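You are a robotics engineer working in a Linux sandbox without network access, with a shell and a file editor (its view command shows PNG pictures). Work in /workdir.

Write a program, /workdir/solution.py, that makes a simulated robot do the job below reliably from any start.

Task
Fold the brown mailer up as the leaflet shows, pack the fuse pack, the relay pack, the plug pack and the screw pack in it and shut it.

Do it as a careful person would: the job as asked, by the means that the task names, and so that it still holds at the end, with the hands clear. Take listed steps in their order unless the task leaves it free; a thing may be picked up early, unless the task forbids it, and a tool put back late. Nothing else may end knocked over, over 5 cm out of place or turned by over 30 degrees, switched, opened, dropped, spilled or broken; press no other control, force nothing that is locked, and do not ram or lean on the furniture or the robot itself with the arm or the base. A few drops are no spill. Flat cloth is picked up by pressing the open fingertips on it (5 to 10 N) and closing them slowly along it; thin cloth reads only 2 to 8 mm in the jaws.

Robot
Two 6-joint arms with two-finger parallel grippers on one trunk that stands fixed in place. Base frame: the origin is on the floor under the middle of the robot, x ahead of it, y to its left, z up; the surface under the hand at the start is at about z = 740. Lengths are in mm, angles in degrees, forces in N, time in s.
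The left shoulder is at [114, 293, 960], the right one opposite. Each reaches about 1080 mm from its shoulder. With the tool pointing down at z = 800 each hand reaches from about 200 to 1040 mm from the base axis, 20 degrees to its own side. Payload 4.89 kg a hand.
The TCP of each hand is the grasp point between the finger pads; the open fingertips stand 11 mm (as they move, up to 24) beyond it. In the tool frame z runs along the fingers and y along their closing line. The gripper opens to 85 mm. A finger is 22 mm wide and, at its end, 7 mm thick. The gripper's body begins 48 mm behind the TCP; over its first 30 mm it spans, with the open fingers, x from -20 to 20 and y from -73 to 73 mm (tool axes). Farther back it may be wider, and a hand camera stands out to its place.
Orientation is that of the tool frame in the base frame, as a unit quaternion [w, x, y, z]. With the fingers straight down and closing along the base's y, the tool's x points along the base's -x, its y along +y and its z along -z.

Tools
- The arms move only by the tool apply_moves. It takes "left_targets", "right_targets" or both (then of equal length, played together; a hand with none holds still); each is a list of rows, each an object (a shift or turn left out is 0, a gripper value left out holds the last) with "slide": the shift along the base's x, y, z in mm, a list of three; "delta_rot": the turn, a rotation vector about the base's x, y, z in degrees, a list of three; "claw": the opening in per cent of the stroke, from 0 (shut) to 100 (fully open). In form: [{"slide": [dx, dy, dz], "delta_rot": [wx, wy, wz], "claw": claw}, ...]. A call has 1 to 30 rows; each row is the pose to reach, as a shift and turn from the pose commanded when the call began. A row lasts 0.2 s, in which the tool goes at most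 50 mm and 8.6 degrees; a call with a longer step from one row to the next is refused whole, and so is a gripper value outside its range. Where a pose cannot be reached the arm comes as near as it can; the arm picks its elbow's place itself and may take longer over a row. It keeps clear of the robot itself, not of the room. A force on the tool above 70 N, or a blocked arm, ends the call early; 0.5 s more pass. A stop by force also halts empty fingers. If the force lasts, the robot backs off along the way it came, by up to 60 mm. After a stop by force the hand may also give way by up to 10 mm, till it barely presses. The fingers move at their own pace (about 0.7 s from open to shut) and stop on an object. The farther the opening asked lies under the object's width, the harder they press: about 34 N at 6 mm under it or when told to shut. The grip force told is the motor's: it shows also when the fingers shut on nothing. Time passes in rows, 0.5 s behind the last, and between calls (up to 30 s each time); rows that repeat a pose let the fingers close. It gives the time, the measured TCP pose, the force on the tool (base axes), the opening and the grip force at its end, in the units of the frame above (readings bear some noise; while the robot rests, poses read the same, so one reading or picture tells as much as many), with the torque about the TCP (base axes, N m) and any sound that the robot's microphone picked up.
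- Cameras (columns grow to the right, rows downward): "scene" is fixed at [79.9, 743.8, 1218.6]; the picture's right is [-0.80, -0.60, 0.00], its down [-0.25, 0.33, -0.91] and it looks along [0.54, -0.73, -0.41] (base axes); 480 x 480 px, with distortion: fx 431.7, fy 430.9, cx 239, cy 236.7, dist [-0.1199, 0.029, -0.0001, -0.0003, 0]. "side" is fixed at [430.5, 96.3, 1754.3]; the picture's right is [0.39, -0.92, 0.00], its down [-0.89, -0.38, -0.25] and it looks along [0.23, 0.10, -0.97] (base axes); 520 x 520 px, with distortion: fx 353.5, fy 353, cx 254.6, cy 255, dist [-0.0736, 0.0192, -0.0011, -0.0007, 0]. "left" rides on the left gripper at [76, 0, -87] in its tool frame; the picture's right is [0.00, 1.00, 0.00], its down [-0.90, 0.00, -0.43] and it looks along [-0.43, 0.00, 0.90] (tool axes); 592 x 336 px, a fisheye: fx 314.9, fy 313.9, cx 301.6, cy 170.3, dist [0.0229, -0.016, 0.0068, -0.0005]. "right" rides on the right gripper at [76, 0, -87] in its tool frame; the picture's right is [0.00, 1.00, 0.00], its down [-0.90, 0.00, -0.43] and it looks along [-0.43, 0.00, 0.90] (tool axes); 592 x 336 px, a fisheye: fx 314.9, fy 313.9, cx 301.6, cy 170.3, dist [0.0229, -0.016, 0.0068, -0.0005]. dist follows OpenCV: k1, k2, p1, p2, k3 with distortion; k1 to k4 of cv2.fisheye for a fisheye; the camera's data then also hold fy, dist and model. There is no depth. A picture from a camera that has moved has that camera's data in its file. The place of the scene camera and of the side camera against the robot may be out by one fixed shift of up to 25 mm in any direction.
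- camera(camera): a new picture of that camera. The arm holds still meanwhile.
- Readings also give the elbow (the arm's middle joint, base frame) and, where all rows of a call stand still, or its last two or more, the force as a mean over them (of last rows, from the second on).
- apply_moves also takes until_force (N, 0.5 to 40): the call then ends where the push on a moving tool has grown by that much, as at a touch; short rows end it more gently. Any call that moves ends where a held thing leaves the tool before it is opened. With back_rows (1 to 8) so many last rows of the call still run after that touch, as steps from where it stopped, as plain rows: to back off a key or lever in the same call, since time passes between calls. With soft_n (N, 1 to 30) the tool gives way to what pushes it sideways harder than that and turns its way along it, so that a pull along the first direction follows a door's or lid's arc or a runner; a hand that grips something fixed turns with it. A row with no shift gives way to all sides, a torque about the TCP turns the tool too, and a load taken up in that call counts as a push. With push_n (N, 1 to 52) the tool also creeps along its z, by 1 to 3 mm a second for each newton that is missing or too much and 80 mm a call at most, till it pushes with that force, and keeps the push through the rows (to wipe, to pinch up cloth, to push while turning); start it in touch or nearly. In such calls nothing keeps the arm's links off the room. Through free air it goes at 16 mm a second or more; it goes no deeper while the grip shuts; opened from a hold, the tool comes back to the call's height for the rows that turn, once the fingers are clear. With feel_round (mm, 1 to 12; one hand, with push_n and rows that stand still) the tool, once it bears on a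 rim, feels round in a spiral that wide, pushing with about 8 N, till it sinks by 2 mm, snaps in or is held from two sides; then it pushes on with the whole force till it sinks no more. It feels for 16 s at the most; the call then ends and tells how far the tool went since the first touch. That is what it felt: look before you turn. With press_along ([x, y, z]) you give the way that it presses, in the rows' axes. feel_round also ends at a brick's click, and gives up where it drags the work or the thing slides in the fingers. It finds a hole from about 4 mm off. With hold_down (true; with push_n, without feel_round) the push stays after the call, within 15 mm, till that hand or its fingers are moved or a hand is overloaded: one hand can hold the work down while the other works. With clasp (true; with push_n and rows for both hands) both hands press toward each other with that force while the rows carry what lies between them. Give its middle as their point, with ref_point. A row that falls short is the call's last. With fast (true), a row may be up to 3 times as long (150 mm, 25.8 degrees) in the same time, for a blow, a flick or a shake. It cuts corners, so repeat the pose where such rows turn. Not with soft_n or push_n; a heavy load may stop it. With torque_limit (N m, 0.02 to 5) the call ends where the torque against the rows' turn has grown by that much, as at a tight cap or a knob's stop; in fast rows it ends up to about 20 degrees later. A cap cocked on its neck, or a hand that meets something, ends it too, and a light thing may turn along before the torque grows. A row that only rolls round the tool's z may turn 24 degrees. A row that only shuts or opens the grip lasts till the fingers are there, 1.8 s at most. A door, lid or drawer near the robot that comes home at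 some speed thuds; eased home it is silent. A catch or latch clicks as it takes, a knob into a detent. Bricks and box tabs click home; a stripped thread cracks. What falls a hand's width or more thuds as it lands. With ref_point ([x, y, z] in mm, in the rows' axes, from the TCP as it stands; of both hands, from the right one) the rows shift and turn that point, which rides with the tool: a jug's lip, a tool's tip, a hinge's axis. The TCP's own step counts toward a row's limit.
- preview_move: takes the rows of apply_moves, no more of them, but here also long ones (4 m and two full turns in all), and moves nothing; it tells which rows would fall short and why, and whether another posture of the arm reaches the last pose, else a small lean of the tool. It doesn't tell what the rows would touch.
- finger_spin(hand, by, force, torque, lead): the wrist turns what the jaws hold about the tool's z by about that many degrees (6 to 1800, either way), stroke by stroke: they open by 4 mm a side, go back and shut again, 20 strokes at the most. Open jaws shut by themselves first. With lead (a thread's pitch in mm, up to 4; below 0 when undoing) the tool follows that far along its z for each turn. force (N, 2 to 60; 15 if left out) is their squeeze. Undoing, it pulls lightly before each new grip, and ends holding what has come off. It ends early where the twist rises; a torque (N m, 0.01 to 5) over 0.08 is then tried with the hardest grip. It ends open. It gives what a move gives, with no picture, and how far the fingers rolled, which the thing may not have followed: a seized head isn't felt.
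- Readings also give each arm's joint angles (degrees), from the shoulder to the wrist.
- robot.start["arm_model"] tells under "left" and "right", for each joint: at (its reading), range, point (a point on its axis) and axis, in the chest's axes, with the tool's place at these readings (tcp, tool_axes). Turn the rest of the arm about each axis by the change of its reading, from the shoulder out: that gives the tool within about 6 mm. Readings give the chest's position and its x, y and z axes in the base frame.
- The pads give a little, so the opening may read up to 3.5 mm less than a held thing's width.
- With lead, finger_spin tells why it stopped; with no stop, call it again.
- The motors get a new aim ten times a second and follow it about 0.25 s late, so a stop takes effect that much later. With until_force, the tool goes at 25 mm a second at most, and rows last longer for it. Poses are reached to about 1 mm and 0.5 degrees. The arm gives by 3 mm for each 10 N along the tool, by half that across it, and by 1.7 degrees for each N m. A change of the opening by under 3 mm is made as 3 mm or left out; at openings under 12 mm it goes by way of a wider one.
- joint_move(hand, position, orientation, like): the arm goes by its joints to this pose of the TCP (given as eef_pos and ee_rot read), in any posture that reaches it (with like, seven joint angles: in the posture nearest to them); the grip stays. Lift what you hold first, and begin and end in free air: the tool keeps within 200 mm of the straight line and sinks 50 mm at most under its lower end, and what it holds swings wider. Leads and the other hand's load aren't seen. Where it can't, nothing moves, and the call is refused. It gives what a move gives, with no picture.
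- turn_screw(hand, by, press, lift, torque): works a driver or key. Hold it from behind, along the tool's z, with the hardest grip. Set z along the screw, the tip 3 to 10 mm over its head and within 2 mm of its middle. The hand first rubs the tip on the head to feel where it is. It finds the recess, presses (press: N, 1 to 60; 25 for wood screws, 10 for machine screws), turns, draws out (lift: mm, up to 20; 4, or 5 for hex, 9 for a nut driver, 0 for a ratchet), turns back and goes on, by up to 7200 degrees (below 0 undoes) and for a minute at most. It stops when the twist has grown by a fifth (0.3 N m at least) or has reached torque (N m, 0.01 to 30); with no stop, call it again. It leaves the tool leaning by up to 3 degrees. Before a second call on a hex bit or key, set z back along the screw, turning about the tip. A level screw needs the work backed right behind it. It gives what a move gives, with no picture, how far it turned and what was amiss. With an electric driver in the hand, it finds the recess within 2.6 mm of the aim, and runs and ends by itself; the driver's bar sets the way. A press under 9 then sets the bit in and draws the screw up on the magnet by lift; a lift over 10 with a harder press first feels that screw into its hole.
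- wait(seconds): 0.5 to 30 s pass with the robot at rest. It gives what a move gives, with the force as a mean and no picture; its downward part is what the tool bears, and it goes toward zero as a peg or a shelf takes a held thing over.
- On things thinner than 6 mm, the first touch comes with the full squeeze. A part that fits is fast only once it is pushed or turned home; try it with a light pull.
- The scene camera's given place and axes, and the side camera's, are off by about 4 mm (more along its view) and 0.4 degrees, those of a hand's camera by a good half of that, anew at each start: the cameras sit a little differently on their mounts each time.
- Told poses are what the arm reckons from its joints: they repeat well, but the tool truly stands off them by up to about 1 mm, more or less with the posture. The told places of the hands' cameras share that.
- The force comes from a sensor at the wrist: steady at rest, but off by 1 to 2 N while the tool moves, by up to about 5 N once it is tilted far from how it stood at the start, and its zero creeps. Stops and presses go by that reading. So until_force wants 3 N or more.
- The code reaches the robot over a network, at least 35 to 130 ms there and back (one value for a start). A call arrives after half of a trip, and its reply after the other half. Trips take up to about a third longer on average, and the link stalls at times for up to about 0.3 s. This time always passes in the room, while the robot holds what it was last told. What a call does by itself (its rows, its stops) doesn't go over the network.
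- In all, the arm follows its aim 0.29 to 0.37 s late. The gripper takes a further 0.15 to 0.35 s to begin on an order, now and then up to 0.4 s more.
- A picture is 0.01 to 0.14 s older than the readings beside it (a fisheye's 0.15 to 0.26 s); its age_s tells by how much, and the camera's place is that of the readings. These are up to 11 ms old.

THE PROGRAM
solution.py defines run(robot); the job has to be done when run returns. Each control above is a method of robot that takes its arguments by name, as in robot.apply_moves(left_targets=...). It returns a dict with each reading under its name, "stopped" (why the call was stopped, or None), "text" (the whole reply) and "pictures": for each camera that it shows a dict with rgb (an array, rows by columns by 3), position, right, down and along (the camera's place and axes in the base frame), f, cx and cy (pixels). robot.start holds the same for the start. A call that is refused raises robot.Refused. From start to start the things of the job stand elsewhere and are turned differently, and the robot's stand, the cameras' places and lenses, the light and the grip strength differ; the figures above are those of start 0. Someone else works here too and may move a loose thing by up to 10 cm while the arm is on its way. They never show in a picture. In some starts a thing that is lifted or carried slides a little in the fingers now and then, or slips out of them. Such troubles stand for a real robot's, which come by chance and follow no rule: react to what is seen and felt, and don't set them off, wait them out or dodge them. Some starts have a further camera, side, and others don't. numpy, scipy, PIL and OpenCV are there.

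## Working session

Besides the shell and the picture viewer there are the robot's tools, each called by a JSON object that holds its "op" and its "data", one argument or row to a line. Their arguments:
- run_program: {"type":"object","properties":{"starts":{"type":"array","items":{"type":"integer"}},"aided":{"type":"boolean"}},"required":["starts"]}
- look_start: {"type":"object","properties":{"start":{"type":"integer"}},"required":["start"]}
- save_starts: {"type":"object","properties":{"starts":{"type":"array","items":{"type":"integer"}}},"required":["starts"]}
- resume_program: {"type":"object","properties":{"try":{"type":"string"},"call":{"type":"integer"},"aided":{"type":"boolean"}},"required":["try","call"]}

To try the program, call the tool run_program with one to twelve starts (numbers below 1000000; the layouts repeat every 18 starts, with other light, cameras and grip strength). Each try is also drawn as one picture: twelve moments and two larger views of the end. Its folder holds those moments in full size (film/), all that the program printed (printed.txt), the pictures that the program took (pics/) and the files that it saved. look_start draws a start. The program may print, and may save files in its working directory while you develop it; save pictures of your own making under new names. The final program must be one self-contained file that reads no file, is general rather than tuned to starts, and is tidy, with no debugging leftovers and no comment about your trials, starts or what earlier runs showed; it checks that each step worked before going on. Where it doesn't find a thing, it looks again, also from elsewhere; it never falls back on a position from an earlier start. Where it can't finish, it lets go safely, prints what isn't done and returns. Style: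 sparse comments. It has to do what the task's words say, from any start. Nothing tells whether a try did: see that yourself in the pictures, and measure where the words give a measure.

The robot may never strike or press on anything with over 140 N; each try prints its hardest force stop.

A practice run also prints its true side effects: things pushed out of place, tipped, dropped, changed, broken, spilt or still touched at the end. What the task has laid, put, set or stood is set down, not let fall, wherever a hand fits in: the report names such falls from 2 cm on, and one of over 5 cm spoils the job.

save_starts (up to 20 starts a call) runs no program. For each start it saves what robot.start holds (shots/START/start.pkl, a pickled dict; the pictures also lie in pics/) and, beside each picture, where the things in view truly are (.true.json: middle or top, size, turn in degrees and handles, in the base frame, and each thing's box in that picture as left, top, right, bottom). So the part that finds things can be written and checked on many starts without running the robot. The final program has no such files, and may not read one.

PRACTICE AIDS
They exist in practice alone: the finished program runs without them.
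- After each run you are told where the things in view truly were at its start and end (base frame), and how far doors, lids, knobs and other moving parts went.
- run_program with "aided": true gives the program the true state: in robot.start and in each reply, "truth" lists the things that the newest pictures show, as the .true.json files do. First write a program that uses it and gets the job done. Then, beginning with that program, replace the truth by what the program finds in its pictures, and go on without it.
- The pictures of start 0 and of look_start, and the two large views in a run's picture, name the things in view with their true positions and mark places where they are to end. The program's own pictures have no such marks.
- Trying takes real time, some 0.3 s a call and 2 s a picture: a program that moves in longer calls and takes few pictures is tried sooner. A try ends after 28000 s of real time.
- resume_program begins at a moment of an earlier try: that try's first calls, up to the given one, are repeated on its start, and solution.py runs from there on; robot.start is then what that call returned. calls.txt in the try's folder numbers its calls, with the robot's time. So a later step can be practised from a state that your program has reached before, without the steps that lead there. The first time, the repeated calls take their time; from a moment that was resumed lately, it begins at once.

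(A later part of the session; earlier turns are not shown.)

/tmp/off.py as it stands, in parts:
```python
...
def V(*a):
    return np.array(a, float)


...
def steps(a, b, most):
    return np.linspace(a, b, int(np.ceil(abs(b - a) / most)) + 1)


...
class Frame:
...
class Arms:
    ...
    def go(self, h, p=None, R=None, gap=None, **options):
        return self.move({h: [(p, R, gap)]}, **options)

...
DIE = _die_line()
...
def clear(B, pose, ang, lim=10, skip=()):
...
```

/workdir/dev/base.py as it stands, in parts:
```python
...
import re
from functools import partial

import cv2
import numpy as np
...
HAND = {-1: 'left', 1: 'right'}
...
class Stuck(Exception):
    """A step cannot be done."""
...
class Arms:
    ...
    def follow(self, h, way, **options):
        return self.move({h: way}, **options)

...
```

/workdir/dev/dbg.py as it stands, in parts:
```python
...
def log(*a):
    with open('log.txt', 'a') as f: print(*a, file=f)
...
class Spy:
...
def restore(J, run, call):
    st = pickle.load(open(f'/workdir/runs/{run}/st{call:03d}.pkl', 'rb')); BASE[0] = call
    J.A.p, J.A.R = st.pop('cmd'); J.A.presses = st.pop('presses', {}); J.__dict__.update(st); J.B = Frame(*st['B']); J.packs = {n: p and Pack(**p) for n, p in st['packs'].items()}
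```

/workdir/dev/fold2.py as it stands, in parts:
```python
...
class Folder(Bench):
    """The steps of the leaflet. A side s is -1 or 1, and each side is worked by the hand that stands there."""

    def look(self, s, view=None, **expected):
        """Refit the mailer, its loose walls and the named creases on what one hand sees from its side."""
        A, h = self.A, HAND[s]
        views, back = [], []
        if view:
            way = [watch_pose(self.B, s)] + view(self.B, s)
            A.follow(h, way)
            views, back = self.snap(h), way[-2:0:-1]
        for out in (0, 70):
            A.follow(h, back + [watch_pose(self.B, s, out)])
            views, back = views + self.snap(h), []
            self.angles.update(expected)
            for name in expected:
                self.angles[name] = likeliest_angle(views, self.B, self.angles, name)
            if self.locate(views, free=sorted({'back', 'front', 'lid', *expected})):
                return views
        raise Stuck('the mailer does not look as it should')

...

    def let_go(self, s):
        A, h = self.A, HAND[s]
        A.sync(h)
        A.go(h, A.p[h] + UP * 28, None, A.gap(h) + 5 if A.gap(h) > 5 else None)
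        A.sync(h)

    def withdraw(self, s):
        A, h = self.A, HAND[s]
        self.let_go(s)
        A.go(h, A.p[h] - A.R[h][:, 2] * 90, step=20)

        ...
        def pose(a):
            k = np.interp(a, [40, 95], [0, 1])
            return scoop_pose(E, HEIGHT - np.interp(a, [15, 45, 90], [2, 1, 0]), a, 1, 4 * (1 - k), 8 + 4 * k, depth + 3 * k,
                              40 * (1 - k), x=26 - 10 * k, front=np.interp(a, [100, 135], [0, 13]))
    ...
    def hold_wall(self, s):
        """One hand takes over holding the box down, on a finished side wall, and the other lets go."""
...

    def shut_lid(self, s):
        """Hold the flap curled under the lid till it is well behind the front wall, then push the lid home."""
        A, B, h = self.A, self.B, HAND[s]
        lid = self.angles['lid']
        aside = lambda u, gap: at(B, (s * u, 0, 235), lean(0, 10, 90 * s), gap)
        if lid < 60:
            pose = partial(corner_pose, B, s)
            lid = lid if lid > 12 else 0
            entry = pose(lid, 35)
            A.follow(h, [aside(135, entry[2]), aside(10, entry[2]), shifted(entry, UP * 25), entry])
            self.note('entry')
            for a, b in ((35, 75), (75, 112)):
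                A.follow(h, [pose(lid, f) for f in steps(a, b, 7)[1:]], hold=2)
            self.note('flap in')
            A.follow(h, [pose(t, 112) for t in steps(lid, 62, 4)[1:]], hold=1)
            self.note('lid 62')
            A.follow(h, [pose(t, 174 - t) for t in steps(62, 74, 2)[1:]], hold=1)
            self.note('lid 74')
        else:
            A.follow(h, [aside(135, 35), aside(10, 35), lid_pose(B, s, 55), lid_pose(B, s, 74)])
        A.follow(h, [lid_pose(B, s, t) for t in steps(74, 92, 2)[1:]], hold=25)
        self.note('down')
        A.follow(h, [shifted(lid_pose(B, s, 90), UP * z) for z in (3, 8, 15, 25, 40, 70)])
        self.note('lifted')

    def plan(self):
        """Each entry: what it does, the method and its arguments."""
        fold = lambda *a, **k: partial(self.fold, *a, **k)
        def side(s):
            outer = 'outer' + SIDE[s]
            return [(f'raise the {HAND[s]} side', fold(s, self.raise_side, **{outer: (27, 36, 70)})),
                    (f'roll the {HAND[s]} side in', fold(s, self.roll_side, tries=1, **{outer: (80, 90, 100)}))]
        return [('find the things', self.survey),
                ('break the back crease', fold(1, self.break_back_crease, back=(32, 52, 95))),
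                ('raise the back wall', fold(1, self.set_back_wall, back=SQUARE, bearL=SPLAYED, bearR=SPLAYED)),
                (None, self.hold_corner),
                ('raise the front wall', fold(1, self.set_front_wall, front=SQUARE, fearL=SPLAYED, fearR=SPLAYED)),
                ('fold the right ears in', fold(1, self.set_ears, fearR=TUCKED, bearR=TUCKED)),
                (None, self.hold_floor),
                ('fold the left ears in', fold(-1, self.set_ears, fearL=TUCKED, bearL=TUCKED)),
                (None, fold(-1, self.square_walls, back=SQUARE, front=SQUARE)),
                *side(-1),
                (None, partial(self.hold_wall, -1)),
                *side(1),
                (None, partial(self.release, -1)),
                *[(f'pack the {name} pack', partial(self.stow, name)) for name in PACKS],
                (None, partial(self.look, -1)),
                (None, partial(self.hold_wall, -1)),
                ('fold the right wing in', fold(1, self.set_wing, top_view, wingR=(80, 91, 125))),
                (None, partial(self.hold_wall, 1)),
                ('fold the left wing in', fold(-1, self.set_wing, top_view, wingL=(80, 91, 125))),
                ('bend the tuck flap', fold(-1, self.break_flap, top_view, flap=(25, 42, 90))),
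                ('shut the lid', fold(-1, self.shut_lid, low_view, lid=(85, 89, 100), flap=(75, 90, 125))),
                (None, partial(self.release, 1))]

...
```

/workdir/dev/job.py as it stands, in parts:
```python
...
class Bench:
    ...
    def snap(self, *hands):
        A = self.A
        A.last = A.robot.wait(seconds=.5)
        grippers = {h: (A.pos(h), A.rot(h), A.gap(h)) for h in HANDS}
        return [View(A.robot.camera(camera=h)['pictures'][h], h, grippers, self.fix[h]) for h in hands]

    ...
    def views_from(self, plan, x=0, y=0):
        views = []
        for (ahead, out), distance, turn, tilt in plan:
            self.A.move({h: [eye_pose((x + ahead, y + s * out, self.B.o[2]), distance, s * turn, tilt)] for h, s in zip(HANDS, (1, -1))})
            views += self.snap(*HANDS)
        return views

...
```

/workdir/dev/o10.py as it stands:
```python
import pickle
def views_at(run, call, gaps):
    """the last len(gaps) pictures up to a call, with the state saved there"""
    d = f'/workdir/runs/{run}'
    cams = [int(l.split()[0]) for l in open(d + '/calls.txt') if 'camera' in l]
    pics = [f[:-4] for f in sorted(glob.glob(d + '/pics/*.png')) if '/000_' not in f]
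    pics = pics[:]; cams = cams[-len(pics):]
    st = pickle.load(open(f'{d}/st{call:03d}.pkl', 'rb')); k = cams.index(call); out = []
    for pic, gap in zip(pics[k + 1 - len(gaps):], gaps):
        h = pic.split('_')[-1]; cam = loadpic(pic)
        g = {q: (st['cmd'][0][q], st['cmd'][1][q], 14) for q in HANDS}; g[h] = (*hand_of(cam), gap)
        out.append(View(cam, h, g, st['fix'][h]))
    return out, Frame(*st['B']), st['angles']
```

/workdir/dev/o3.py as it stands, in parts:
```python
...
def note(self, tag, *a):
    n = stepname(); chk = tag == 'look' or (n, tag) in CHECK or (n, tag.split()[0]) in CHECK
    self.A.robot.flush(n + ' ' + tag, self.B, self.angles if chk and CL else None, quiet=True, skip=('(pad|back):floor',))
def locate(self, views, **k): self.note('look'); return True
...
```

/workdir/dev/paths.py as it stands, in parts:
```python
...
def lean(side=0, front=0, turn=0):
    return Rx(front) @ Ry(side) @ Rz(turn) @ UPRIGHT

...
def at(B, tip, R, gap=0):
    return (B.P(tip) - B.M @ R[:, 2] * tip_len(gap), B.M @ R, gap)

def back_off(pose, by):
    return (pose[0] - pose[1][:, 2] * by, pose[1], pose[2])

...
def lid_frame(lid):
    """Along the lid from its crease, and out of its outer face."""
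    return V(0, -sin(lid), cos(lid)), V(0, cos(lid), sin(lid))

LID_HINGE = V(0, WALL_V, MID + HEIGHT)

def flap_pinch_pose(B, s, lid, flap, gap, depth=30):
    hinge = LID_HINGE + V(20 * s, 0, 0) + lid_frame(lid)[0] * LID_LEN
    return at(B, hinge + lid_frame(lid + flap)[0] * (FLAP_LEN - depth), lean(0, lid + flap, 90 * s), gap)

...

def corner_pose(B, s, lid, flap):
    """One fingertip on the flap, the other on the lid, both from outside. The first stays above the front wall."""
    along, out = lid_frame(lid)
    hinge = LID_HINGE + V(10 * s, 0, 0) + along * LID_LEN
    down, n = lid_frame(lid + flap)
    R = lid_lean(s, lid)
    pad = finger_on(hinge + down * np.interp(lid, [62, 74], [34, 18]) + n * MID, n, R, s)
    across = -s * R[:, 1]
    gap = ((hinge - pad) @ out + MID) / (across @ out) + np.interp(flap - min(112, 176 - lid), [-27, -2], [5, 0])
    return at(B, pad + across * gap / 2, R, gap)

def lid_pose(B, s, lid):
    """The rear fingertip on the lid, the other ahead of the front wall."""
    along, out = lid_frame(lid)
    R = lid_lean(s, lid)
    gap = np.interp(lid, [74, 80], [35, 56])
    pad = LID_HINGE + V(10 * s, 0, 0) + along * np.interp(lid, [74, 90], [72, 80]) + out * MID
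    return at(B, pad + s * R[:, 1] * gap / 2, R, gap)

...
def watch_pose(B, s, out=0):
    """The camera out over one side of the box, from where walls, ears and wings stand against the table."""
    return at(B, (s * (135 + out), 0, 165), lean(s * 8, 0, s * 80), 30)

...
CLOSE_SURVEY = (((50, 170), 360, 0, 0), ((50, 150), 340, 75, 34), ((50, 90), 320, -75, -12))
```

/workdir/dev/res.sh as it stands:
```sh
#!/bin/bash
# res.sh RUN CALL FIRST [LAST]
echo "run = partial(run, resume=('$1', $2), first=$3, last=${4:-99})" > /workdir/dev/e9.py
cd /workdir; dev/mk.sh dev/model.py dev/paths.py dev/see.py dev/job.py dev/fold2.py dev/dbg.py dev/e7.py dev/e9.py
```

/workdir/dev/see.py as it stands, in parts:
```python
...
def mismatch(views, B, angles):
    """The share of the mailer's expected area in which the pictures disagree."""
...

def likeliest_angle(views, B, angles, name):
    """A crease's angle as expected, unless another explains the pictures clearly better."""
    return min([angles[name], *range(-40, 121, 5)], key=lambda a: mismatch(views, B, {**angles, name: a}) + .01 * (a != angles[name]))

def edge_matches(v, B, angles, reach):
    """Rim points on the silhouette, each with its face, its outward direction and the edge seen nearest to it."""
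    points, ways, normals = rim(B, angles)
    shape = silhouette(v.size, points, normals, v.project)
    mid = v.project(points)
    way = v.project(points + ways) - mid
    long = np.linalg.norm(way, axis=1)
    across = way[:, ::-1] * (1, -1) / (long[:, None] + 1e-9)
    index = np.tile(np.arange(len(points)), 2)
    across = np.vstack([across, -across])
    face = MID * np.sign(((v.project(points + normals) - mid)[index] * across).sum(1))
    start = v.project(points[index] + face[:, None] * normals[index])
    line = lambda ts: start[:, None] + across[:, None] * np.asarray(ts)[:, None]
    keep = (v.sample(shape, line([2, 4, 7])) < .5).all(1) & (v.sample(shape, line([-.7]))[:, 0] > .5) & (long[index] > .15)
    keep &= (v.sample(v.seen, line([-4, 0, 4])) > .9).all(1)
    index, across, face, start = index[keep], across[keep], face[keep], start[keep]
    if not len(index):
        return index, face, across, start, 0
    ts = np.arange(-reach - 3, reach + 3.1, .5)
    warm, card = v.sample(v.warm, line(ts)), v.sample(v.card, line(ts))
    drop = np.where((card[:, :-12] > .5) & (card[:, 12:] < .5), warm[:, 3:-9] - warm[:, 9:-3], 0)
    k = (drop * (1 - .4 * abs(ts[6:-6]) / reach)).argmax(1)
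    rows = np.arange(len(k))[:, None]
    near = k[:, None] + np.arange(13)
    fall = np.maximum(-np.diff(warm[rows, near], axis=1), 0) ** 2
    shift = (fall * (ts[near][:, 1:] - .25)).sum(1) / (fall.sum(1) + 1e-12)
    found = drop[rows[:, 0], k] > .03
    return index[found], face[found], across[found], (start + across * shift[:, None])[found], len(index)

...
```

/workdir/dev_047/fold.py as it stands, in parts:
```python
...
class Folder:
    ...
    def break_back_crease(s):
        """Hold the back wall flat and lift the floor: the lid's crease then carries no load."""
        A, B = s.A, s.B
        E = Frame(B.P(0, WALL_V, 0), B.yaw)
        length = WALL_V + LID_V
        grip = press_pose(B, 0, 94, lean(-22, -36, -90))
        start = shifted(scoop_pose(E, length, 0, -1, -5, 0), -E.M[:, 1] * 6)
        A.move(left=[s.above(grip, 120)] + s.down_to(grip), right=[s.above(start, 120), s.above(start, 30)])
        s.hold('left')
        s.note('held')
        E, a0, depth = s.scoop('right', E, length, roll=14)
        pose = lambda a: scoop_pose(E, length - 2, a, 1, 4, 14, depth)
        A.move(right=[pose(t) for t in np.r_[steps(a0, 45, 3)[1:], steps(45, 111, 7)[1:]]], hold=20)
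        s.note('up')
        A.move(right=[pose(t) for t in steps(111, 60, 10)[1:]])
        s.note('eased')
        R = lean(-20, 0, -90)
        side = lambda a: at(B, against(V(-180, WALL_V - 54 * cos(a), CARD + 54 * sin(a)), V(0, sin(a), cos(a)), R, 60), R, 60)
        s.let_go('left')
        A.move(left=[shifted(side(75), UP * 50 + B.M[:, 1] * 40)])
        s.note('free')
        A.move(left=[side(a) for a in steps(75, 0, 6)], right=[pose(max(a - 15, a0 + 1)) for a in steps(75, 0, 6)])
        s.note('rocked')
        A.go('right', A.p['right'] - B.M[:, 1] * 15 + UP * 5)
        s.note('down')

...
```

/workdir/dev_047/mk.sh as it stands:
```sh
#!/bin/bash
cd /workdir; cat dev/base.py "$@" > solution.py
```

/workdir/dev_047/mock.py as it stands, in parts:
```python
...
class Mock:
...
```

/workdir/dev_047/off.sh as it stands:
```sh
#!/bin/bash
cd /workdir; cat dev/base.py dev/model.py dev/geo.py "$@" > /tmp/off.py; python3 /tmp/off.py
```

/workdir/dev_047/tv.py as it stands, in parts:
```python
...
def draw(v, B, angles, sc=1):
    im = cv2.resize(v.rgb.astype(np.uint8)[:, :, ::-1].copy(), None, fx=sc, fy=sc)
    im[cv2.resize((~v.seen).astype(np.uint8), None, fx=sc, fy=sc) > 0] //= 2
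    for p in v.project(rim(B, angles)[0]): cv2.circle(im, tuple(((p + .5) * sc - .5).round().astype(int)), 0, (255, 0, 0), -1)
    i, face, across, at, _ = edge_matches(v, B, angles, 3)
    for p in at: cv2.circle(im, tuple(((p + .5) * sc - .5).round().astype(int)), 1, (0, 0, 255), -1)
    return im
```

```bash
cd /workdir; python3 - <<'E'
p='dev/paths.py'; s=open(p).read()
s=s.replace("[74, 80], [35, 56]","[74, 80], [42, 58]").replace("[74, 90], [72, 80]","[74, 90], [66, 80]")
open(p,'w').write(s)
p='dev/base.py'; s=open(p).read()
s=s.replace("from functools import partial\n","from functools import partial\nfrom itertools import product\n")
open(p,'w').write(s)
p='dev/see.py'; s=open(p).read()
a=s.index('def likeliest_angle'); b=s.index('def edge_matches')
s=s[:a]+'''def likeliest(views, B, angles, names):
    """The named creases' angles as expected, unless others explain the pictures clearly better."""
    choices = product(*([angles[n], *range(-40, 121, 5 * len(names))] for n in names))
    return min(({**angles, **dict(zip(names, c))} for c in choices),
               key=lambda a: mismatch(views, B, a) + .01 * sum(a[n] != angles[n] for n in names))

'''+s[b:]
open(p,'w').write(s)
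p='dev/fold2.py'; s=open(p).read()
a=s.index('    def look('); b=s.index('    def let_go')
s=s[:a]+'''    def look(self, s, *more, **expected):
        """Refit the mailer, its loose walls and the named creases on what one hand sees from its side."""
        A, h = self.A, HAND[s]
        views, back = [], []
        for view in more:
            way = view(self.B, s)
            A.follow(h, back + [watch_pose(self.B, s)] + way)
            views, back = views + self.snap(h), way[-2::-1]
        for out in (0, 70):
            A.follow(h, back + [watch_pose(self.B, s, out)])
            views, back = views + self.snap(h), []
            self.angles.update(expected)
            for names in [list(expected)] if 'lid' in expected else zip(expected):
                self.angles = likeliest(views, self.B, self.angles, names)
            if self.locate(views, free=sorted({'back', 'front', 'lid', *expected})):
                return views
        raise Stuck('the mailer does not look as it should')

    def fold(self, s, step, *views, tries=3, **wanted):
        """Repeat a step till the named creases are seen to stand as wanted."""
        for _ in range(tries):
            try:
                step(s)
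            except Blocked:
                self.note('RETRY blocked')
                self.withdraw(s)
            self.look(s, *views, **{name: usual for name, (_, usual, _) in wanted.items()})
            wrong = [name for name, (least, _, most) in wanted.items() if not least <= self.angles[name] <= most]
            if not wrong:
                return
            self.note(f'RETRY {wrong}')
        raise Stuck('a crease would not take its fold: ' + ', '.join(wrong))

'''+s[b:]
s=s.replace("self.shut_lid, low_view, lid=(85, 89, 100)","self.shut_lid, top_view, low_view, lid=(80, 89, 100)").replace("aside(135, 35), aside(10, 35)","aside(135, 42), aside(10, 42)")
open(p,'w').write(s)
E
sed -i 's/^likeliest_angle = .*/likeliest = lambda v, B, a, n: a/' dev/o3.py
dev/res.sh 050_start19 359 25
```

```text
(no output)
```

{"op": "resume_program", "data": {
  "try": "050_start19",
  "call": 359,
  "aided": true
}}

```text
start 19: the program ran to its end; ended at 768 s after 24 calls; force stops 1, the hardest at 70 N; side effects: none; picture: runs/051_start19/film.png
truly, at the start (base frame, mm): brown mailer middle [616.0, 5.0, 741.0], turned -178.0 degrees; fuse pack middle [524.0, 243.0, 748.0], turned -22.0 degrees; brown mailer inside top [616.0, 1.0, 743.0], turned -178.0 degrees; relay pack middle [605.0, 209.0, 748.0], turned -85.0 degrees; plug pack middle [595.0, -318.0, 748.0], turned 100.0 degrees; screw pack middle [591.0, -455.0, 748.0], turned -178.0 degrees; brown mailer tuck flap middle [623.0, -239.0, 741.0], turned to -0.0 degrees (shut 90.0, open 0.0); brown mailer lid middle [621.0, -161.0, 741.0], turned to -0.0 degrees (shut 90.0, open 0.0); brown mailer left lid wing middle [724.0, -158.0, 741.0], turned to 0.0 degrees (shut 90.0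, open 0.0); brown mailer right lid wing middle [517.0, -164.0, 741.0], turned to 0.0 degrees (shut 90.0, open 0.0); brown mailer back wall middle [618.0, -79.0, 741.0], turned to -0.0 degrees (shut 90.0, open 0.0); brown mailer left back ear middle [732.0, -74.0, 741.0], turned to 0.0 degrees (shut 90.0, open 0.0); brown mailer left front ear middle [727.0, 90.0, 741.0], turned to -0.0 degrees (shut 90.0, open 0.0); brown mailer front wall middle [614.0, 88.0, 741.0], turned to 0.0 degrees (shut 90.0, open 0.0); brown mailer right back ear middle [505.0, -81.0, 741.0], turned to 0.0 degrees (shut 90.0, open 0.0); brown mailer right front ear middle [500.0, 84.0, 741.0], turned to -0.0 degrees (shut 90.0, open 0.0)
truly, at the end (base frame, mm): brown mailer middle [590.0, 5.0, 741.0], turned -88.0 degrees; fuse pack middle [590.0, 34.0, 751.0], turned 2.0 degrees; brown mailer inside top [594.0, 5.0, 743.0], turned -88.0 degrees; relay pack middle [591.0, 35.0, 768.0], turned 2.0 degrees; plug pack middle [593.0, -23.0, 751.0], turned -178.0 degrees; brown mailer left wall top middle [587.0, 95.0, 800.0], turned to 93.4 degrees (shut 90.0, open 0.0); brown mailer right wall top middle [594.0, -85.0, 800.0], turned to 93.0 degrees (shut 90.0, open 0.0); brown mailer left outer wall middle [587.0, 98.0, 771.0], turned to 89.5 degrees (shut 90.0, open 0.0); brown mailer left front ear middle [556.0, 94.0, 770.0], turned to 89.5 degrees (shut 90.0, open 0.0); brown mailer left lid wing middle [587.0, 86.0, 778.0], turned to 91.0 degrees (shut 90.0, open 0.0); brown mailer left inner wall middle [587.0, 91.0, 771.0], turned to 85.8 degrees (shut 90.0, open 0.0); brown mailer left back ear middle [616.0, 96.0, 769.0], turned to 89.5 degrees (shut 90.0, open 0.0); brown mailer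 right outer wall middle [594.0, -89.0, 771.0], turned to 89.5 degrees (shut 90.0, open 0.0); brown mailer right front ear middle [563.0, -87.0, 770.0], turned to 89.5 degrees (shut 90.0, open 0.0); brown mailer right lid wing middle [594.0, -77.0, 778.0], turned to 89.8 degrees (shut 90.0, open 0.0); brown mailer right inner wall middle [594.0, -82.0, 771.0], turned to 86.3 degrees (shut 90.0, open 0.0)
truly, parts that move: brown mailer tuck flap turns from 90 (shut) to 0 (open) degrees: -0 at the start, -0 to 103.5 on the way, 89.5 at the end; brown mailer lid turns from 90 (shut) to 0 (open) degrees: -0 at the start, -2.6 to 90.1 on the way, 90.1 at the end; brown mailer left lid wing turns from 90 (shut) to 0 (open) degrees: 0 at the start, 0 to 154.6 on the way, 91 at the end; brown mailer right lid wing turns from 90 (shut) to 0 (open) degrees: 0 at the start, 0 to 152.3 on the way, 89.8 at the end; brown mailer back wall turns from 90 (shut) to 0 (open) degrees: -0 at the start, -0 to 161.6 on the way, 91.1 at the end; brown mailer left back ear turns from 90 (shut) to 0 (open) degrees: 0 at the start, -75.6 to 145.9 on the way, 89.5 at the end; brown mailer left front ear turns from 90 (shut) to 0 (open) degrees: -0 at the start, -72.5 to 144.1 on the way, 89.5 at the end; brown mailer front wall turns from 90 (shut) to 0 (open) degrees: 0 at the start, 0 to 159.2 on the way, 89.2 at the end
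```

```bash
cd /workdir; dev/L | cut -c1-190
```

```text
== /workdir/runs/051_start19
[359 716s] --- step 25  bearR=90 fearR=90 front=90 innerR=86 outerR=90 topL=94 topR=94 wingL=91 wingR=90 | l [-135    0  165] F[0 0 0] g30 | r [ 97 -16  55] F[ 1 -3 35] g17
[360 719s] entry  flap=42 | l [-10  53 187] F[0 0 0] g16
[362 725s] flap in  flap=104 lid=8 | l [-10  38 154] F[-1 -2  9] g34
[363 730s] lid 62  lid=73 | l [-10 -27  86] F[ 0 -2  4] g42
[364 732s] lid 74  flap=101 | l [-10 -29  77] F[1 1 3] g42
[366 740s] down  fearL=90 flap=90 lid=90 | l [-10 -54  57] F[0 1 2] g58
[367 742s] lifted  | l [-10 -55 129] F[0 1 0] g58
[376 754s] fit search=False share 0.95 spread 0.6  err [-0.1  0.5  0.4] 0.6 back=90/91 front=90/89 lid=85/90 bearL=90 bearR=90/90 fearL=90/90 fearR=90/90 outerL=88 topL=90/93 innerL=90 outer
[376 754s] --- step 26  back=91 | l [-134    0  165] F[-1  1  0] g30
[381 763s] fit search=False share 0.96 spread 0.9  err [0.2 0.5 0.4] -0.2 lid=82/90 innerL=90/86
[383 768s] DONE  bearL=90 innerL=86 outerL=90 | l [-326  -20  216] F[1 1 0] g30 | r [334 -41 216] F[-1  0 -1] g30
```

```bash
cd /workdir; python3 - <<'E'
p='dev/paths.py'; s=open(p).read()
s=s.replace("""def corner_pose(B, s, lid, flap):
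""","""def corner_pose(B, s, lid, flap=None):
""")
s=s.replace("""    down, n = lid_frame(lid + flap)
    R = lid_lean""","""    curled = np.interp(lid, [60, 74], [122, 102])
    flap = flap or curled
    down, n = lid_frame(lid + flap)
    R = lid_lean""")
s=s.replace("flap - min(112, 176 - lid), [-27, -2], [5, 0]","curled - flap, [2, 30], [0, 5]")
open(p,'w').write(s)
p='dev/fold2.py'; s=open(p).read()
s=s.replace("(75, 112)):","(75, 122)):").replace("pose(t, 112) for t in steps(lid, 62, 4)","pose(t) for t in steps(lid, 62, 4)").replace("pose(t, 174 - t) for","pose(t) for")
open(p,'w').write(s)
E
cat > dev/res.sh <<'E'
#!/bin/bash
# res.sh RUN CALL FIRST [LAST] ; env HACK = python run on J before the steps
cd /workdir
{ echo "def hack(J):"; echo "    ${HACK:-pass}"; echo "run = partial(run, resume=('$1', $2), first=$3, last=${4:-99}, hack=hack)"; } > dev/e9.py
dev/mk.sh dev/model.py dev/paths.py dev/see.py dev/job.py dev/fold2.py dev/dbg.py dev/e7.py $EXTRA dev/e9.py
E
cat > dev/e7.py <<'E'
import traceback
def run(robot, resume=None, first=0, last=99, hack=None):
    J = Folder(Spy(robot))
    if resume: restore(J, *resume); J.note('resumed'); open('log.txt', 'w').close()
    try:
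        if hack: hack(J)
        for k, (what, f) in list(enumerate(J.plan()))[first:last]: J.note(f'--- step {k}'); f()
        J.note('DONE')
    except Exception as e:
        log('STUCK', repr(e), *traceback.format_exc().splitlines()[-5:-1:2])
E
HACK="J.B.o += J.B.M @ V(0, -3, 1.5)" dev/res.sh 050_start19 359 25 26
```

```text
(no output)
```

{"op": "resume_program", "data": {
  "try": "050_start19",
  "call": 359,
  "aided": true
}}

```text
start 19: the program ran to its end; ended at 754 s after 17 calls; force stops 0; side effects: sk box right roll is still touched; picture: runs/052_start19/film.png
truly, at the start (base frame, mm): brown mailer middle [616.0, 5.0, 741.0], turned -178.0 degrees; fuse pack middle [524.0, 243.0, 748.0], turned -22.0 degrees; brown mailer inside top [616.0, 1.0, 743.0], turned -178.0 degrees; relay pack middle [605.0, 209.0, 748.0], turned -85.0 degrees; plug pack middle [595.0, -318.0, 748.0], turned 100.0 degrees; screw pack middle [591.0, -455.0, 748.0], turned -178.0 degrees; brown mailer tuck flap middle [623.0, -239.0, 741.0], turned to -0.0 degrees (shut 90.0, open 0.0); brown mailer lid middle [621.0, -161.0, 741.0], turned to -0.0 degrees (shut 90.0, open 0.0); brown mailer left lid wing middle [724.0, -158.0, 741.0], turned to 0.0 degrees (shut 90.0, open 0.0); brown mailer right lid wing middle [517.0, -164.0, 741.0], turned to 0.0 degrees (shut 90.0, open 0.0); brown mailer back wall middle [618.0, -79.0, 741.0], turned to -0.0 degrees (shut 90.0, open 0.0); brown mailer left back ear middle [732.0, -74.0, 741.0], turned to 0.0 degrees (shut 90.0, open 0.0); brown mailer left front ear middle [727.0, 90.0, 741.0], turned to -0.0 degrees (shut 90.0, open 0.0); brown mailer front wall middle [614.0, 88.0, 741.0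], turned to 0.0 degrees (shut 90.0, open 0.0); brown mailer right back ear middle [505.0, -81.0, 741.0], turned to 0.0 degrees (shut 90.0, open 0.0); brown mailer right front ear middle [500.0, 84.0, 741.0], turned to -0.0 degrees (shut 90.0, open 0.0)
truly, at the end (base frame, mm): brown mailer middle [591.0, 6.0, 741.0], turned -87.0 degrees; fuse pack middle [591.0, 36.0, 751.0], turned 3.0 degrees; brown mailer inside top [595.0, 6.0, 743.0], turned -87.0 degrees; relay pack middle [591.0, 36.0, 768.0], turned 2.0 degrees; plug pack middle [594.0, -22.0, 751.0], turned -178.0 degrees; screw pack middle [594.0, -23.0, 768.0], turned -178.0 degrees; brown mailer right wall top middle [595.0, -83.0, 800.0], turned to 94.1 degrees (shut 90.0, open 0.0); brown mailer right lid wing middle [595.0, -76.0, 779.0], turned to 89.8 degrees (shut 90.0, open 0.0); brown mailer right outer wall middle [595.0, -87.0, 771.0], turned to 90.3 degrees (shut 90.0, open 0.0); brown mailer right inner wall middle [595.0, -81.0, 771.0], turned to 86.2 degrees (shut 90.0, open 0.0); brown mailer lid middle [591.0, 6.0, 801.0], turned to 88.6 degrees (shut 90.0, open 0.0); brown mailer tuck flap middle [540.0, 3.0, 775.0], turned to 91.0 degrees (shut 90.0, open 0.0); brown mailer front wall middle [537.0, 3.0, 771.0], turned to 89.2 degrees (shut 90.0, open 0.0); brown mailer back wall middle [644.0, 8.0, 771.0], turned to 91.1 degrees (shut 90.0, open 0.0); brown mailer left wall top middle [587.0, 96.0, 800.0], turned to 93.6 degrees (shut 90.0, open 0.0); brown mailer left lid wing middle [587.0, 87.0, 779.0], turned to 91.0 degrees (shut 90.0, open 0.0)
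truly, parts that move: brown mailer tuck flap turns from 90 (shut) to 0 (open) degrees: -0 at the start, -0 to 116.9 on the way, 91 at the end; brown mailer lid turns from 90 (shut) to 0 (open) degrees: -0 at the start, -0 to 88.6 on the way, 88.6 at the end; brown mailer left lid wing turns from 90 (shut) to 0 (open) degrees: 0 at the start, 0 to 91.1 on the way, 91 at the end; brown mailer right lid wing turns from 90 (shut) to 0 (open) degrees: 0 at the start, 0 to 89.8 on the way, 89.8 at the end; brown mailer back wall turns from 90 (shut) to 0 (open) degrees: -0 at the start, -0 to 91.3 on the way, 91.1 at the end; brown mailer left back ear turns from 90 (shut) to 0 (open) degrees: 0 at the start, 0 to 0 on the way, 0 at the end; brown mailer left front ear turns from 90 (shut) to 0 (open) degrees: -0 at the start, -0 to -0 on the way, -0 at the end; brown mailer front wall turns from 90 (shut) to 0 (open) degrees: 0 at the start, 0 to 89.6 on the way, 89.2 at the end
```

```bash
cd /workdir; dev/L | cut -c1-150; HACK="J.B.o += J.B.M @ V(0, 3, -1.5)" dev/res.sh 050_start19 359 25 26
```

```text
== /workdir/runs/052_start19
[359 716s] --- step 25  | box [-0.3  3.  -0.6] 0 t0
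[360 719s] entry  flap=42 | box [-0.3  3.  -0.6] 0 t0 | l [-10  53 187] F[0 0 0] g16
[362 725s] flap in  flap=117 lid=7 | box [-0.3  3.  -0.6] 0 t0 | l [-10  40 147] F[-1 -1  7] g32
[363 729s] lid 62  flap=115 lid=59 | box [-0.3  3.  -0.6] 0 t0 | l [-10 -22  86] F[-1  0  6] g37
[364 732s] lid 74  flap=103 lid=70 | box [-0.3  3.  -0.6] 0 t0 | l [-10 -29  77] F[0 1 2] g41
[366 740s] down  flap=91 lid=89 | box [-0.3  3.  -0.6] 0 t0 | l [-10 -55  58] F[1 2 2] g58
[367 742s] lifted  | box [-0.3  3.  -0.6] 0 t0 | l [-11 -55 130] F[0 1 0] g58
[376 754s] fit search=False share 0.84 spread 0.6  err [-1.4 -0.2  1.9] -0.5 back=90/91 front=90/89 lid=86/89 bearL=90 bearR=90/90 fearL=90 fearR=90 o
[376 754s] DONE  outerL=90 | l [-133   -2  165] F[-1  1  0] g30
```

{"op": "resume_program", "data": {
  "try": "050_start19",
  "call": 359,
  "aided": true
}}

```text
start 19: the program ran to its end; ended at 754 s after 17 calls; force stops 0; side effects: sk box right roll is still touched; picture: runs/053_start19/film.png
truly, at the start (base frame, mm): brown mailer middle [616.0, 5.0, 741.0], turned -178.0 degrees; fuse pack middle [524.0, 243.0, 748.0], turned -22.0 degrees; brown mailer inside top [616.0, 1.0, 743.0], turned -178.0 degrees; relay pack middle [605.0, 209.0, 748.0], turned -85.0 degrees; plug pack middle [595.0, -318.0, 748.0], turned 100.0 degrees; screw pack middle [591.0, -455.0, 748.0], turned -178.0 degrees; brown mailer tuck flap middle [623.0, -239.0, 741.0], turned to -0.0 degrees (shut 90.0, open 0.0); brown mailer lid middle [621.0, -161.0, 741.0], turned to -0.0 degrees (shut 90.0, open 0.0); brown mailer left lid wing middle [724.0, -158.0, 741.0], turned to 0.0 degrees (shut 90.0, open 0.0); brown mailer right lid wing middle [517.0, -164.0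, 741.0], turned to 0.0 degrees (shut 90.0, open 0.0); brown mailer back wall middle [618.0, -79.0, 741.0], turned to -0.0 degrees (shut 90.0, open 0.0); brown mailer left back ear middle [732.0, -74.0, 741.0], turned to 0.0 degrees (shut 90.0, open 0.0); brown mailer left front ear middle [727.0, 90.0, 741.0], turned to -0.0 degrees (shut 90.0, open 0.0); brown mailer front wall middle [614.0, 88.0, 741.0], turned to 0.0 degrees (shut 90.0, open 0.0); brown mailer right back ear middle [505.0, -81.0, 741.0], turned to 0.0 degrees (shut 90.0, open 0.0); brown mailer right front ear middle [500.0, 84.0, 741.0], turned to -0.0 degrees (shut 90.0, open 0.0)
truly, at the end (base frame, mm): brown mailer middle [591.0, 6.0, 741.0], turned -87.0 degrees; fuse pack middle [591.0, 36.0, 751.0], turned 3.0 degrees; brown mailer inside top [595.0, 6.0, 743.0], turned -87.0 degrees; relay pack middle [591.0, 36.0, 768.0], turned 2.0 degrees; plug pack middle [594.0, -22.0, 751.0], turned -178.0 degrees; screw pack middle [594.0, -23.0, 768.0], turned -178.0 degrees; brown mailer right wall top middle [595.0, -83.0, 800.0], turned to 94.2 degrees (shut 90.0, open 0.0); brown mailer right outer wall middle [595.0, -87.0, 771.0], turned to 90.3 degrees (shut 90.0, open 0.0); brown mailer right lid wing middle [595.0, -76.0, 777.0], turned to 89.8 degrees (shut 90.0, open 0.0); brown mailer right inner wall middle [595.0, -81.0, 771.0], turned to 86.2 degrees (shut 90.0, open 0.0); brown mailer lid middle [591.0, 6.0, 799.0], turned to 90.9 degrees (shut 90.0, open 0.0); brown mailer tuck flap middle [540.0, 3.0, 771.0], turned to 88.6 degrees (shut 90.0, open 0.0); brown mailer front wall middle [537.0, 3.0, 771.0], turned to 89.2 degrees (shut 90.0, open 0.0); brown mailer left wall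 top middle [587.0, 96.0, 800.0], turned to 93.5 degrees (shut 90.0, open 0.0); brown mailer back wall middle [644.0, 8.0, 771.0], turned to 91.1 degrees (shut 90.0, open 0.0); brown mailer left lid wing middle [588.0, 87.0, 777.0], turned to 91.0 degrees (shut 90.0, open 0.0)
truly, parts that move: brown mailer tuck flap turns from 90 (shut) to 0 (open) degrees: -0 at the start, -0 to 127.8 on the way, 88.6 at the end; brown mailer lid turns from 90 (shut) to 0 (open) degrees: -0 at the start, -0 to 91 on the way, 90.9 at the end; brown mailer left lid wing turns from 90 (shut) to 0 (open) degrees: 0 at the start, 0 to 91.1 on the way, 91 at the end; brown mailer right lid wing turns from 90 (shut) to 0 (open) degrees: 0 at the start, 0 to 89.8 on the way, 89.8 at the end; brown mailer back wall turns from 90 (shut) to 0 (open) degrees: -0 at the start, -0 to 91.3 on the way, 91.1 at the end; brown mailer left back ear turns from 90 (shut) to 0 (open) degrees: 0 at the start, 0 to 0 on the way, 0 at the end; brown mailer left front ear turns from 90 (shut) to 0 (open) degrees: -0 at the start, -0 to -0 on the way, -0 at the end; brown mailer front wall turns from 90 (shut) to 0 (open) degrees: 0 at the start, 0 to 89.6 on the way, 89.2 at the end
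```

```bash
cd /workdir; dev/L | cut -c1-150
```

```text
== /workdir/runs/053_start19
[359 716s] --- step 25  | box [-0.3 -3.   2.4] 0 t0
[360 719s] entry  flap=42 | box [-0.3 -3.   2.4] 0 t0 | l [-10  52 188] F[0 0 0] g16
[362 724s] flap in  flap=128 lid=5 | box [-0.3 -3.   2.4] 0 t0 | l [-10  40 148] F[-1 -1  7] g32
[363 728s] lid 62  flap=124 lid=58 | box [-0.3 -3.   2.4] 0 t0 | l [-10 -22  86] F[0 1 6] g37
[364 731s] lid 74  flap=114 lid=69 | box [-0.3 -3.   2.4] 0 t0 | l [-10 -28  78] F[1 3 4] g42
[366 740s] down  flap=88 lid=91 | box [-0.3 -3.   2.4] 0 t0 | l [-10 -54  58] F[1 1 3] g58
[367 742s] lifted  | box [-0.3 -3.   2.4] 0 t0 | l [-11 -55 129] F[0 1 0] g58
[376 754s] fit search=False share 0.92 spread 0.6  err [ 0.9  0.3 -1.1] -0.3 back=90/91 front=90/89 lid=86/91 bearL=90 bearR=90/90 fearL=90 fearR=90 o
[376 754s] DONE  outerL=90 | l [-136    4  165] F[0 1 0] g30
```

```bash
cd /workdir; python3 - <<'E'
p='dev/paths.py'; s=open(p).read()
s=s.replace("gap, depth=30):\n    hinge = LID_HINGE + V(20","gap, depth=30, tilt=90):\n    hinge = LID_HINGE + V(20").replace("lean(0, lid + flap, 90 * s), gap)","lean(0, min(lid + flap, tilt), 90 * s), gap)")
open(p,'w').write(s)
p='dev/fold2.py'; s=open(p).read()
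a=s.index('    def shut_lid'); b=s.index("            pose = partial(corner_pose")
s=s[:a]+'''    def reopen_lid(self, s):
        """Take a flap that has stayed outside, bend the lid back and bend the flap well under."""
        A, h = self.A, HAND[s]
        pose = partial(flap_pinch_pose, self.B, s)
        lid, flap = self.angles['lid'], self.angles['flap']
        grip = pose(lid, flap, 70, 24, 55)
        A.follow(h, [at(self.B, (s * 135, -90, 200), lean(0, 30, 90 * s), 70), back_off(grip, 60), grip])
        A.go(h, gap=0)
        self.note('pinched')
        way = [pose(lid + k * (-40 - lid), flap + k * (118 - flap), 0, 24, 55 + 23 * k) for k in steps(0, 1, .08)]
        A.follow(h, way, hold=25)
        self.note('bent')
        A.follow(h, [pose(a, 70 - a * 1.2, 0, 24) for a in steps(-40, 0, 8)])
        A.go(h, gap=30)
        A.follow(h, [pose(0, 70, 30, -20), at(self.B, (s * 135, -40, 215), lean(0, 20, 90 * s), 30)])
        self.note('reopened')
        self.look(s, top_view, lid=0, flap=70)

    def shut_lid(self, s):
        """Hold the flap curled under the lid till it is well behind the front wall, then push the lid home."""
        if self.angles['lid'] > 25 and self.angles['flap'] < 75:
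            self.reopen_lid(s)
        A, B, h = self.A, self.B, HAND[s]
        lid = self.angles['lid']
        aside = lambda u, gap: at(B, (s * u, 0, 235), lean(0, 10, 90 * s), gap)
        if lid < 60:
'''+s[b:]
open(p,'w').write(s)
E
cat > dev/o13.py <<'E'
exec(open('/workdir/dev/o3.py').read().split('for x, y, yaw in eval')[0])
for x, y, yaw in [(590, 5, -88), (635, -10, -90)]:
    CL = True; r = Mock(); J = Folder(r); J.B = Frame((x, y, 740), yaw); J.views_from(CLOSE_SURVEY, x, y)
    J.angles = {n: 90 for n in DIE}; J.angles.update(lid=56, flap=28)
    J.hold_wall(1); r.path.clear(); print('--', x)
    J.shut_lid(-1)
E
dev/off.sh dev/paths.py dev/see.py dev/job.py dev/fold2.py dev/mock.py dev/o13.py 2>&1 | cut -c1-220
HACK="J.look(-1, top_view, low_view, lid=89, flap=90)" dev/res.sh 050_start19 374 25
```

```text
14s hold_wall held: r.back:wingR=1 r.pad:topR=2 r.pad:wingR=2 r.pad:outerR=3 r.pad:innerR=4 r.pad:fearR=7
-- 590
14s hold_wall held: r.back:wingR=1 r.pad:topR=2 r.pad:wingR=2 r.pad:outerR=3 r.pad:innerR=4 r.pad:fearR=7
-- 635
```

{"op": "resume_program", "data": {
  "try": "050_start19",
  "call": 374,
  "aided": true
}}

```text
start 19: the program ran to its end; ended at 883 s after 63 calls; force stops 0; side effects: none; picture: runs/054_start19/film.png
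truly, at the start (base frame, mm): brown mailer middle [616.0, 5.0, 741.0], turned -178.0 degrees; fuse pack middle [524.0, 243.0, 748.0], turned -22.0 degrees; brown mailer inside top [616.0, 1.0, 743.0], turned -178.0 degrees; relay pack middle [605.0, 209.0, 748.0], turned -85.0 degrees; plug pack middle [595.0, -318.0, 748.0], turned 100.0 degrees; screw pack middle [591.0, -455.0, 748.0], turned -178.0 degrees; brown mailer tuck flap middle [623.0, -239.0, 741.0], turned to -0.0 degrees (shut 90.0, open 0.0); brown mailer lid middle [621.0, -161.0, 741.0], turned to -0.0 degrees (shut 90.0, open 0.0); brown mailer left lid wing middle [724.0, -158.0, 741.0], turned to 0.0 degrees (shut 90.0, open 0.0); brown mailer right lid wing middle [517.0, -164.0, 741.0], turned to 0.0 degrees (shut 90.0, open 0.0); brown mailer back wall middle [618.0, -79.0, 741.0], turned to -0.0 degrees (shut 90.0, open 0.0); brown mailer left back ear middle [732.0, -74.0, 741.0], turned to 0.0 degrees (shut 90.0, open 0.0); brown mailer left front ear middle [727.0, 90.0, 741.0], turned to -0.0 degrees (shut 90.0, open 0.0); brown mailer front wall middle [614.0, 88.0, 741.0], turned to 0.0 degrees (shut 90.0, open 0.0); brown mailer right back ear middle [505.0, -81.0, 741.0], turned to 0.0 degrees (shut 90.0, open 0.0); brown mailer right front ear middle [500.0, 84.0, 741.0], turned to -0.0 degrees (shut 90.0, open 0.0)
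truly, at the end (base frame, mm): brown mailer middle [593.0, 6.0, 741.0], turned -89.0 degrees; fuse pack middle [593.0, 36.0, 751.0], turned 1.0 degrees; brown mailer inside top [597.0, 6.0, 743.0], turned -89.0 degrees; relay pack middle [594.0, 36.0, 768.0], turned 1.0 degrees; plug pack middle [595.0, -22.0, 751.0], turned -179.0 degrees; screw pack middle [595.0, -24.0, 768.0], turned -179.0 degrees; brown mailer left wall top middle [591.0, 96.0, 800.0], turned to 92.9 degrees (shut 90.0, open 0.0); brown mailer right wall top middle [594.0, -84.0, 800.0], turned to 93.6 degrees (shut 90.0, open 0.0); brown mailer left outer wall middle [591.0, 99.0, 771.0], turned to 89.5 degrees (shut 90.0, open 0.0); brown mailer left lid wing middle [592.0, 87.0, 778.0], turned to 90.9 degrees (shut 90.0, open 0.0); brown mailer left inner wall middle [591.0, 92.0, 771.0], turned to 86.4 degrees (shut 90.0, open 0.0); brown mailer right outer wall middle [594.0, -88.0, 771.0], turned to 89.5 degrees (shut 90.0, open 0.0); brown mailer right lid wing middle [594.0, -76.0, 778.0], turned to 89.7 degrees (shut 90.0, open 0.0); brown mailer right inner wall middle [594.0, -81.0, 771.0], turned to 85.7 degrees (shut 90.0, open 0.0); brown mailer lid middle [593.0, 6.0, 800.0], turned to 89.7 degrees (shut 90.0, open 0.0); brown mailer tuck flap middle [541.0, 5.0, 773.0], turned to 89.9 degrees (shut 90.0, open 0.0)
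truly, parts that move: brown mailer tuck flap turns from 90 (shut) to 0 (open) degrees: -0 at the start, -4.2 to 141.3 on the way, 89.9 at the end; brown mailer lid turns from 90 (shut) to 0 (open) degrees: -0 at the start, -33.6 to 91.5 on the way, 89.7 at the end; brown mailer left lid wing turns from 90 (shut) to 0 (open) degrees: 0 at the start, 0 to 91.1 on the way, 90.9 at the end; brown mailer right lid wing turns from 90 (shut) to 0 (open) degrees: 0 at the start, 0 to 89.8 on the way, 89.7 at the end; brown mailer back wall turns from 90 (shut) to 0 (open) degrees: -0 at the start, -0 to 91.3 on the way, 91.2 at the end; brown mailer left back ear turns from 90 (shut) to 0 (open) degrees: 0 at the start, 0 to 0 on the way, 0 at the end; brown mailer left front ear turns from 90 (shut) to 0 (open) degrees: -0 at the start, -0 to -0 on the way, -0 at the end; brown mailer front wall turns from 90 (shut) to 0 (open) degrees: 0 at the start, 0 to 89.7 on the way, 89.2 at the end
```

```bash
cd /workdir; dev/L | sed -E 's/(bear|fear|inner|outer|top)[LR]=[0-9/]+ ?//g' | cut -c1-190
```

```text
== /workdir/runs/054_start19
[383 761s] fit search=False share 0.85 spread 0.6  err [-0.3  0.2  0.4] 0.3 back=89/90 front=91/90 lid=60/56 wingR=91/90 wingL=92/91 flap=-4/28
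[383 761s] --- step 25  | l [-134    0  165] F[0 1 0] g30
[385 767s] pinched  flap=-4 lid=60 | l [-20 -55 127] F[0 1 4] g3
[387 776s] bent  flap=114 lid=-34 | l [-21  93 150] F[-1  4  8] g3
[390 783s] reopened  flap=65 lid=3 | l [-135  -40  215] F[1 2 0] g30
[396 792s] fit search=False share 0.81 spread 0.8  err [-0.5  0.2  0.4] 0.6 back=86/90 lid=23/3 flap=-37/65
[397 795s] entry  flap=69 | l [-10   1 177] F[0 1 2] g20
[399 800s] flap in  flap=141 lid=-2 | l [-10   9 133] F[0 0 4] g33
[400 805s] lid 62  flap=108 lid=5 | l [-10 -23  85] F[0 2 2] g39
[401 807s] lid 74  flap=128 | l [-10 -30  76] F[0 0 2] g39
[403 815s] down  | l [-10 -55  57] F[0 1 0] g58
[404 817s] lifted  flap=79 lid=-3 | l [-10 -55 130] F[0 1 0] g58
[413 830s] fit search=False share 0.91 spread 0.6  err [-0.   0.3  0.4] 0.6 back=89/89 lid=-3/-3 flap=82/79
[413 830s] RETRY ['lid']  | l [-135    0  165] F[0 1 0] g30
[414 834s] entry  | l [-10  52 187] F[0 1 0] g16
[416 839s] flap in  flap=119 lid=2 | l [-10  40 145] F[ 0 -1  3] g33
[417 843s] lid 62  lid=59 | l [-10 -23  86] F[0 1 4] g38
[418 846s] lid 74  flap=102 lid=72 | l [-10 -30  77] F[1 1 4] g40
[420 854s] down  flap=90 lid=90 | l [-10 -55  58] F[1 2 3] g58
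[421 856s] lifted  | l [-11 -55 130] F[0 1 0] g58
[430 869s] fit search=False share 0.96 spread 0.5  err [-0.8  0.   0.4] 0.5 lid=85/90 flap=90/90
[430 869s] --- step 26  | l [-134    0  165] F[0 2 0] g30
[435 878s] fit search=False share 0.96 spread 0.9  err [0.3 0.1 0.4] -0.4 lid=81/90 
[437 883s] DONE  | l [-325  -30  216] F[1 1 0] g30 | r [336 -36 216] F[-1  0 -1] g30
```

```bash
cd /workdir; cat > dev/o11.py <<'E'
ims = []
for run, call, gaps, tr in (('054_start19', 383, (85, 85, 30), (56, 28)), ('054_start19', 396, (85, 30), (3, 65))):
    vs, B, an = views_at(run, call, gaps)
    print(run, '   ', *[f'{f:4}' for f in range(-30, 121, 15)])
    for lid in (0, 10, 20, 30, 40, 50, 55, 60, 70, 80, 89):
        print(f'{lid:15}', *[f'{100 * mismatch(vs, B, {**an, "lid": lid, "flap": f}):4.1f}' for f in range(-30, 121, 15)])
    ims += [np.hstack([draw(v, B, {**an, 'lid': tr[0], 'flap': tr[1]}), np.dstack([v.card * 200 + v.seen * 50] * 3).astype(np.uint8)]) for v in (vs[0], vs[-1])]
cv2.imwrite('dev/a.png', np.vstack(ims))
E
head -3 runs/054_start19/calls.txt | cut -c1-100; tail -1 runs/054_start19/calls.txt | cut -c1-100; ls runs/054_start19/pics | head -12 | tr '\n' ' '; dev/off.sh dev/paths.py dev/see.py dev/tv.py dev/o10.py dev/o11.py
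```

```text
1 1.9 s apply_moves
2 3.0 s wait
3 3.1 s camera
437 882.9 s apply_moves
427_left.json 427_left.png 430_left.json 430_left.png 434_left.json 434_left.png 437_left.json 437_left.png 447_left.json 447_left.png 450_left.json 450_left.png 054_start19      -30  -15    0   15   30   45   60   75   90  105  120
              0 67.8 64.2 59.0 53.3 53.5 53.6 53.6 53.4 53.1 53.1 53.1
             10 58.2 53.1 47.1 47.2 47.4 47.3 47.1 46.9 46.8 46.7 46.7
             20 45.5 44.2 44.0 44.0 44.1 44.0 43.9 43.7 43.6 43.6 43.6
             30 41.1 41.2 41.4 41.5 40.2 39.2 39.1 40.0 41.1 41.1 41.1
             40 39.7 39.9 37.6 35.5 34.3 34.1 34.8 36.2 38.4 39.7 39.6
             50 37.6 34.5 32.3 31.1 30.7 31.0 32.3 34.9 37.4 38.9 38.8
             55 35.0 32.3 30.6 29.9 29.4 30.4 32.6 35.1 37.4 38.8 38.6
             60 33.0 30.7 30.1 30.2 30.2 31.3 33.7 35.8 37.7 38.9 38.7
             70 30.6 31.4 33.0 34.1 34.1 34.6 36.2 37.5 38.9 39.3 39.2
             80 34.0 36.0 36.8 36.5 36.0 37.1 38.0 38.6 39.4 39.4 39.4
             89 36.5 37.5 37.6 37.3 38.1 38.4 38.6 38.8 39.3 39.3 39.3
054_start19      -30  -15    0   15   30   45   60   75   90  105  120
              0 65.4 59.9 52.3 43.8 44.0 43.9 43.5 43.3 43.6 43.6 43.6
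             10 51.5 43.9 44.9 45.3 45.1 45.0 45.0 45.0 45.0 45.1 45.1
             20 45.3 46.7 47.6 47.8 47.9 47.8 47.7 47.5 47.4 47.3 47.3
             30 48.6 48.8 49.1 49.2 50.5 51.7 51.3 49.6 48.5 48.5 48.5
             40 49.5 49.7 53.2 56.6 58.0 57.6 56.0 53.4 50.4 49.3 49.3
             50 51.3 56.7 60.1 61.7 61.6 60.4 58.8 56.1 52.2 49.5 49.5
             55 55.3 59.7 62.2 63.1 62.8 62.1 60.1 56.8 52.5 49.6 49.6
             60 58.2 61.7 63.7 64.5 64.7 63.4 60.8 57.0 52.5 49.7 49.7
             70 62.6 65.5 67.3 67.7 66.6 64.2 60.6 56.2 51.1 49.8 49.8
             80 66.1 68.2 68.9 68.1 65.9 62.6 58.4 53.5 49.7 49.7 49.7
             89 67.4 68.5 68.3 66.5 63.6 59.7 55.1 49.9 49.7 49.7 49.7
```

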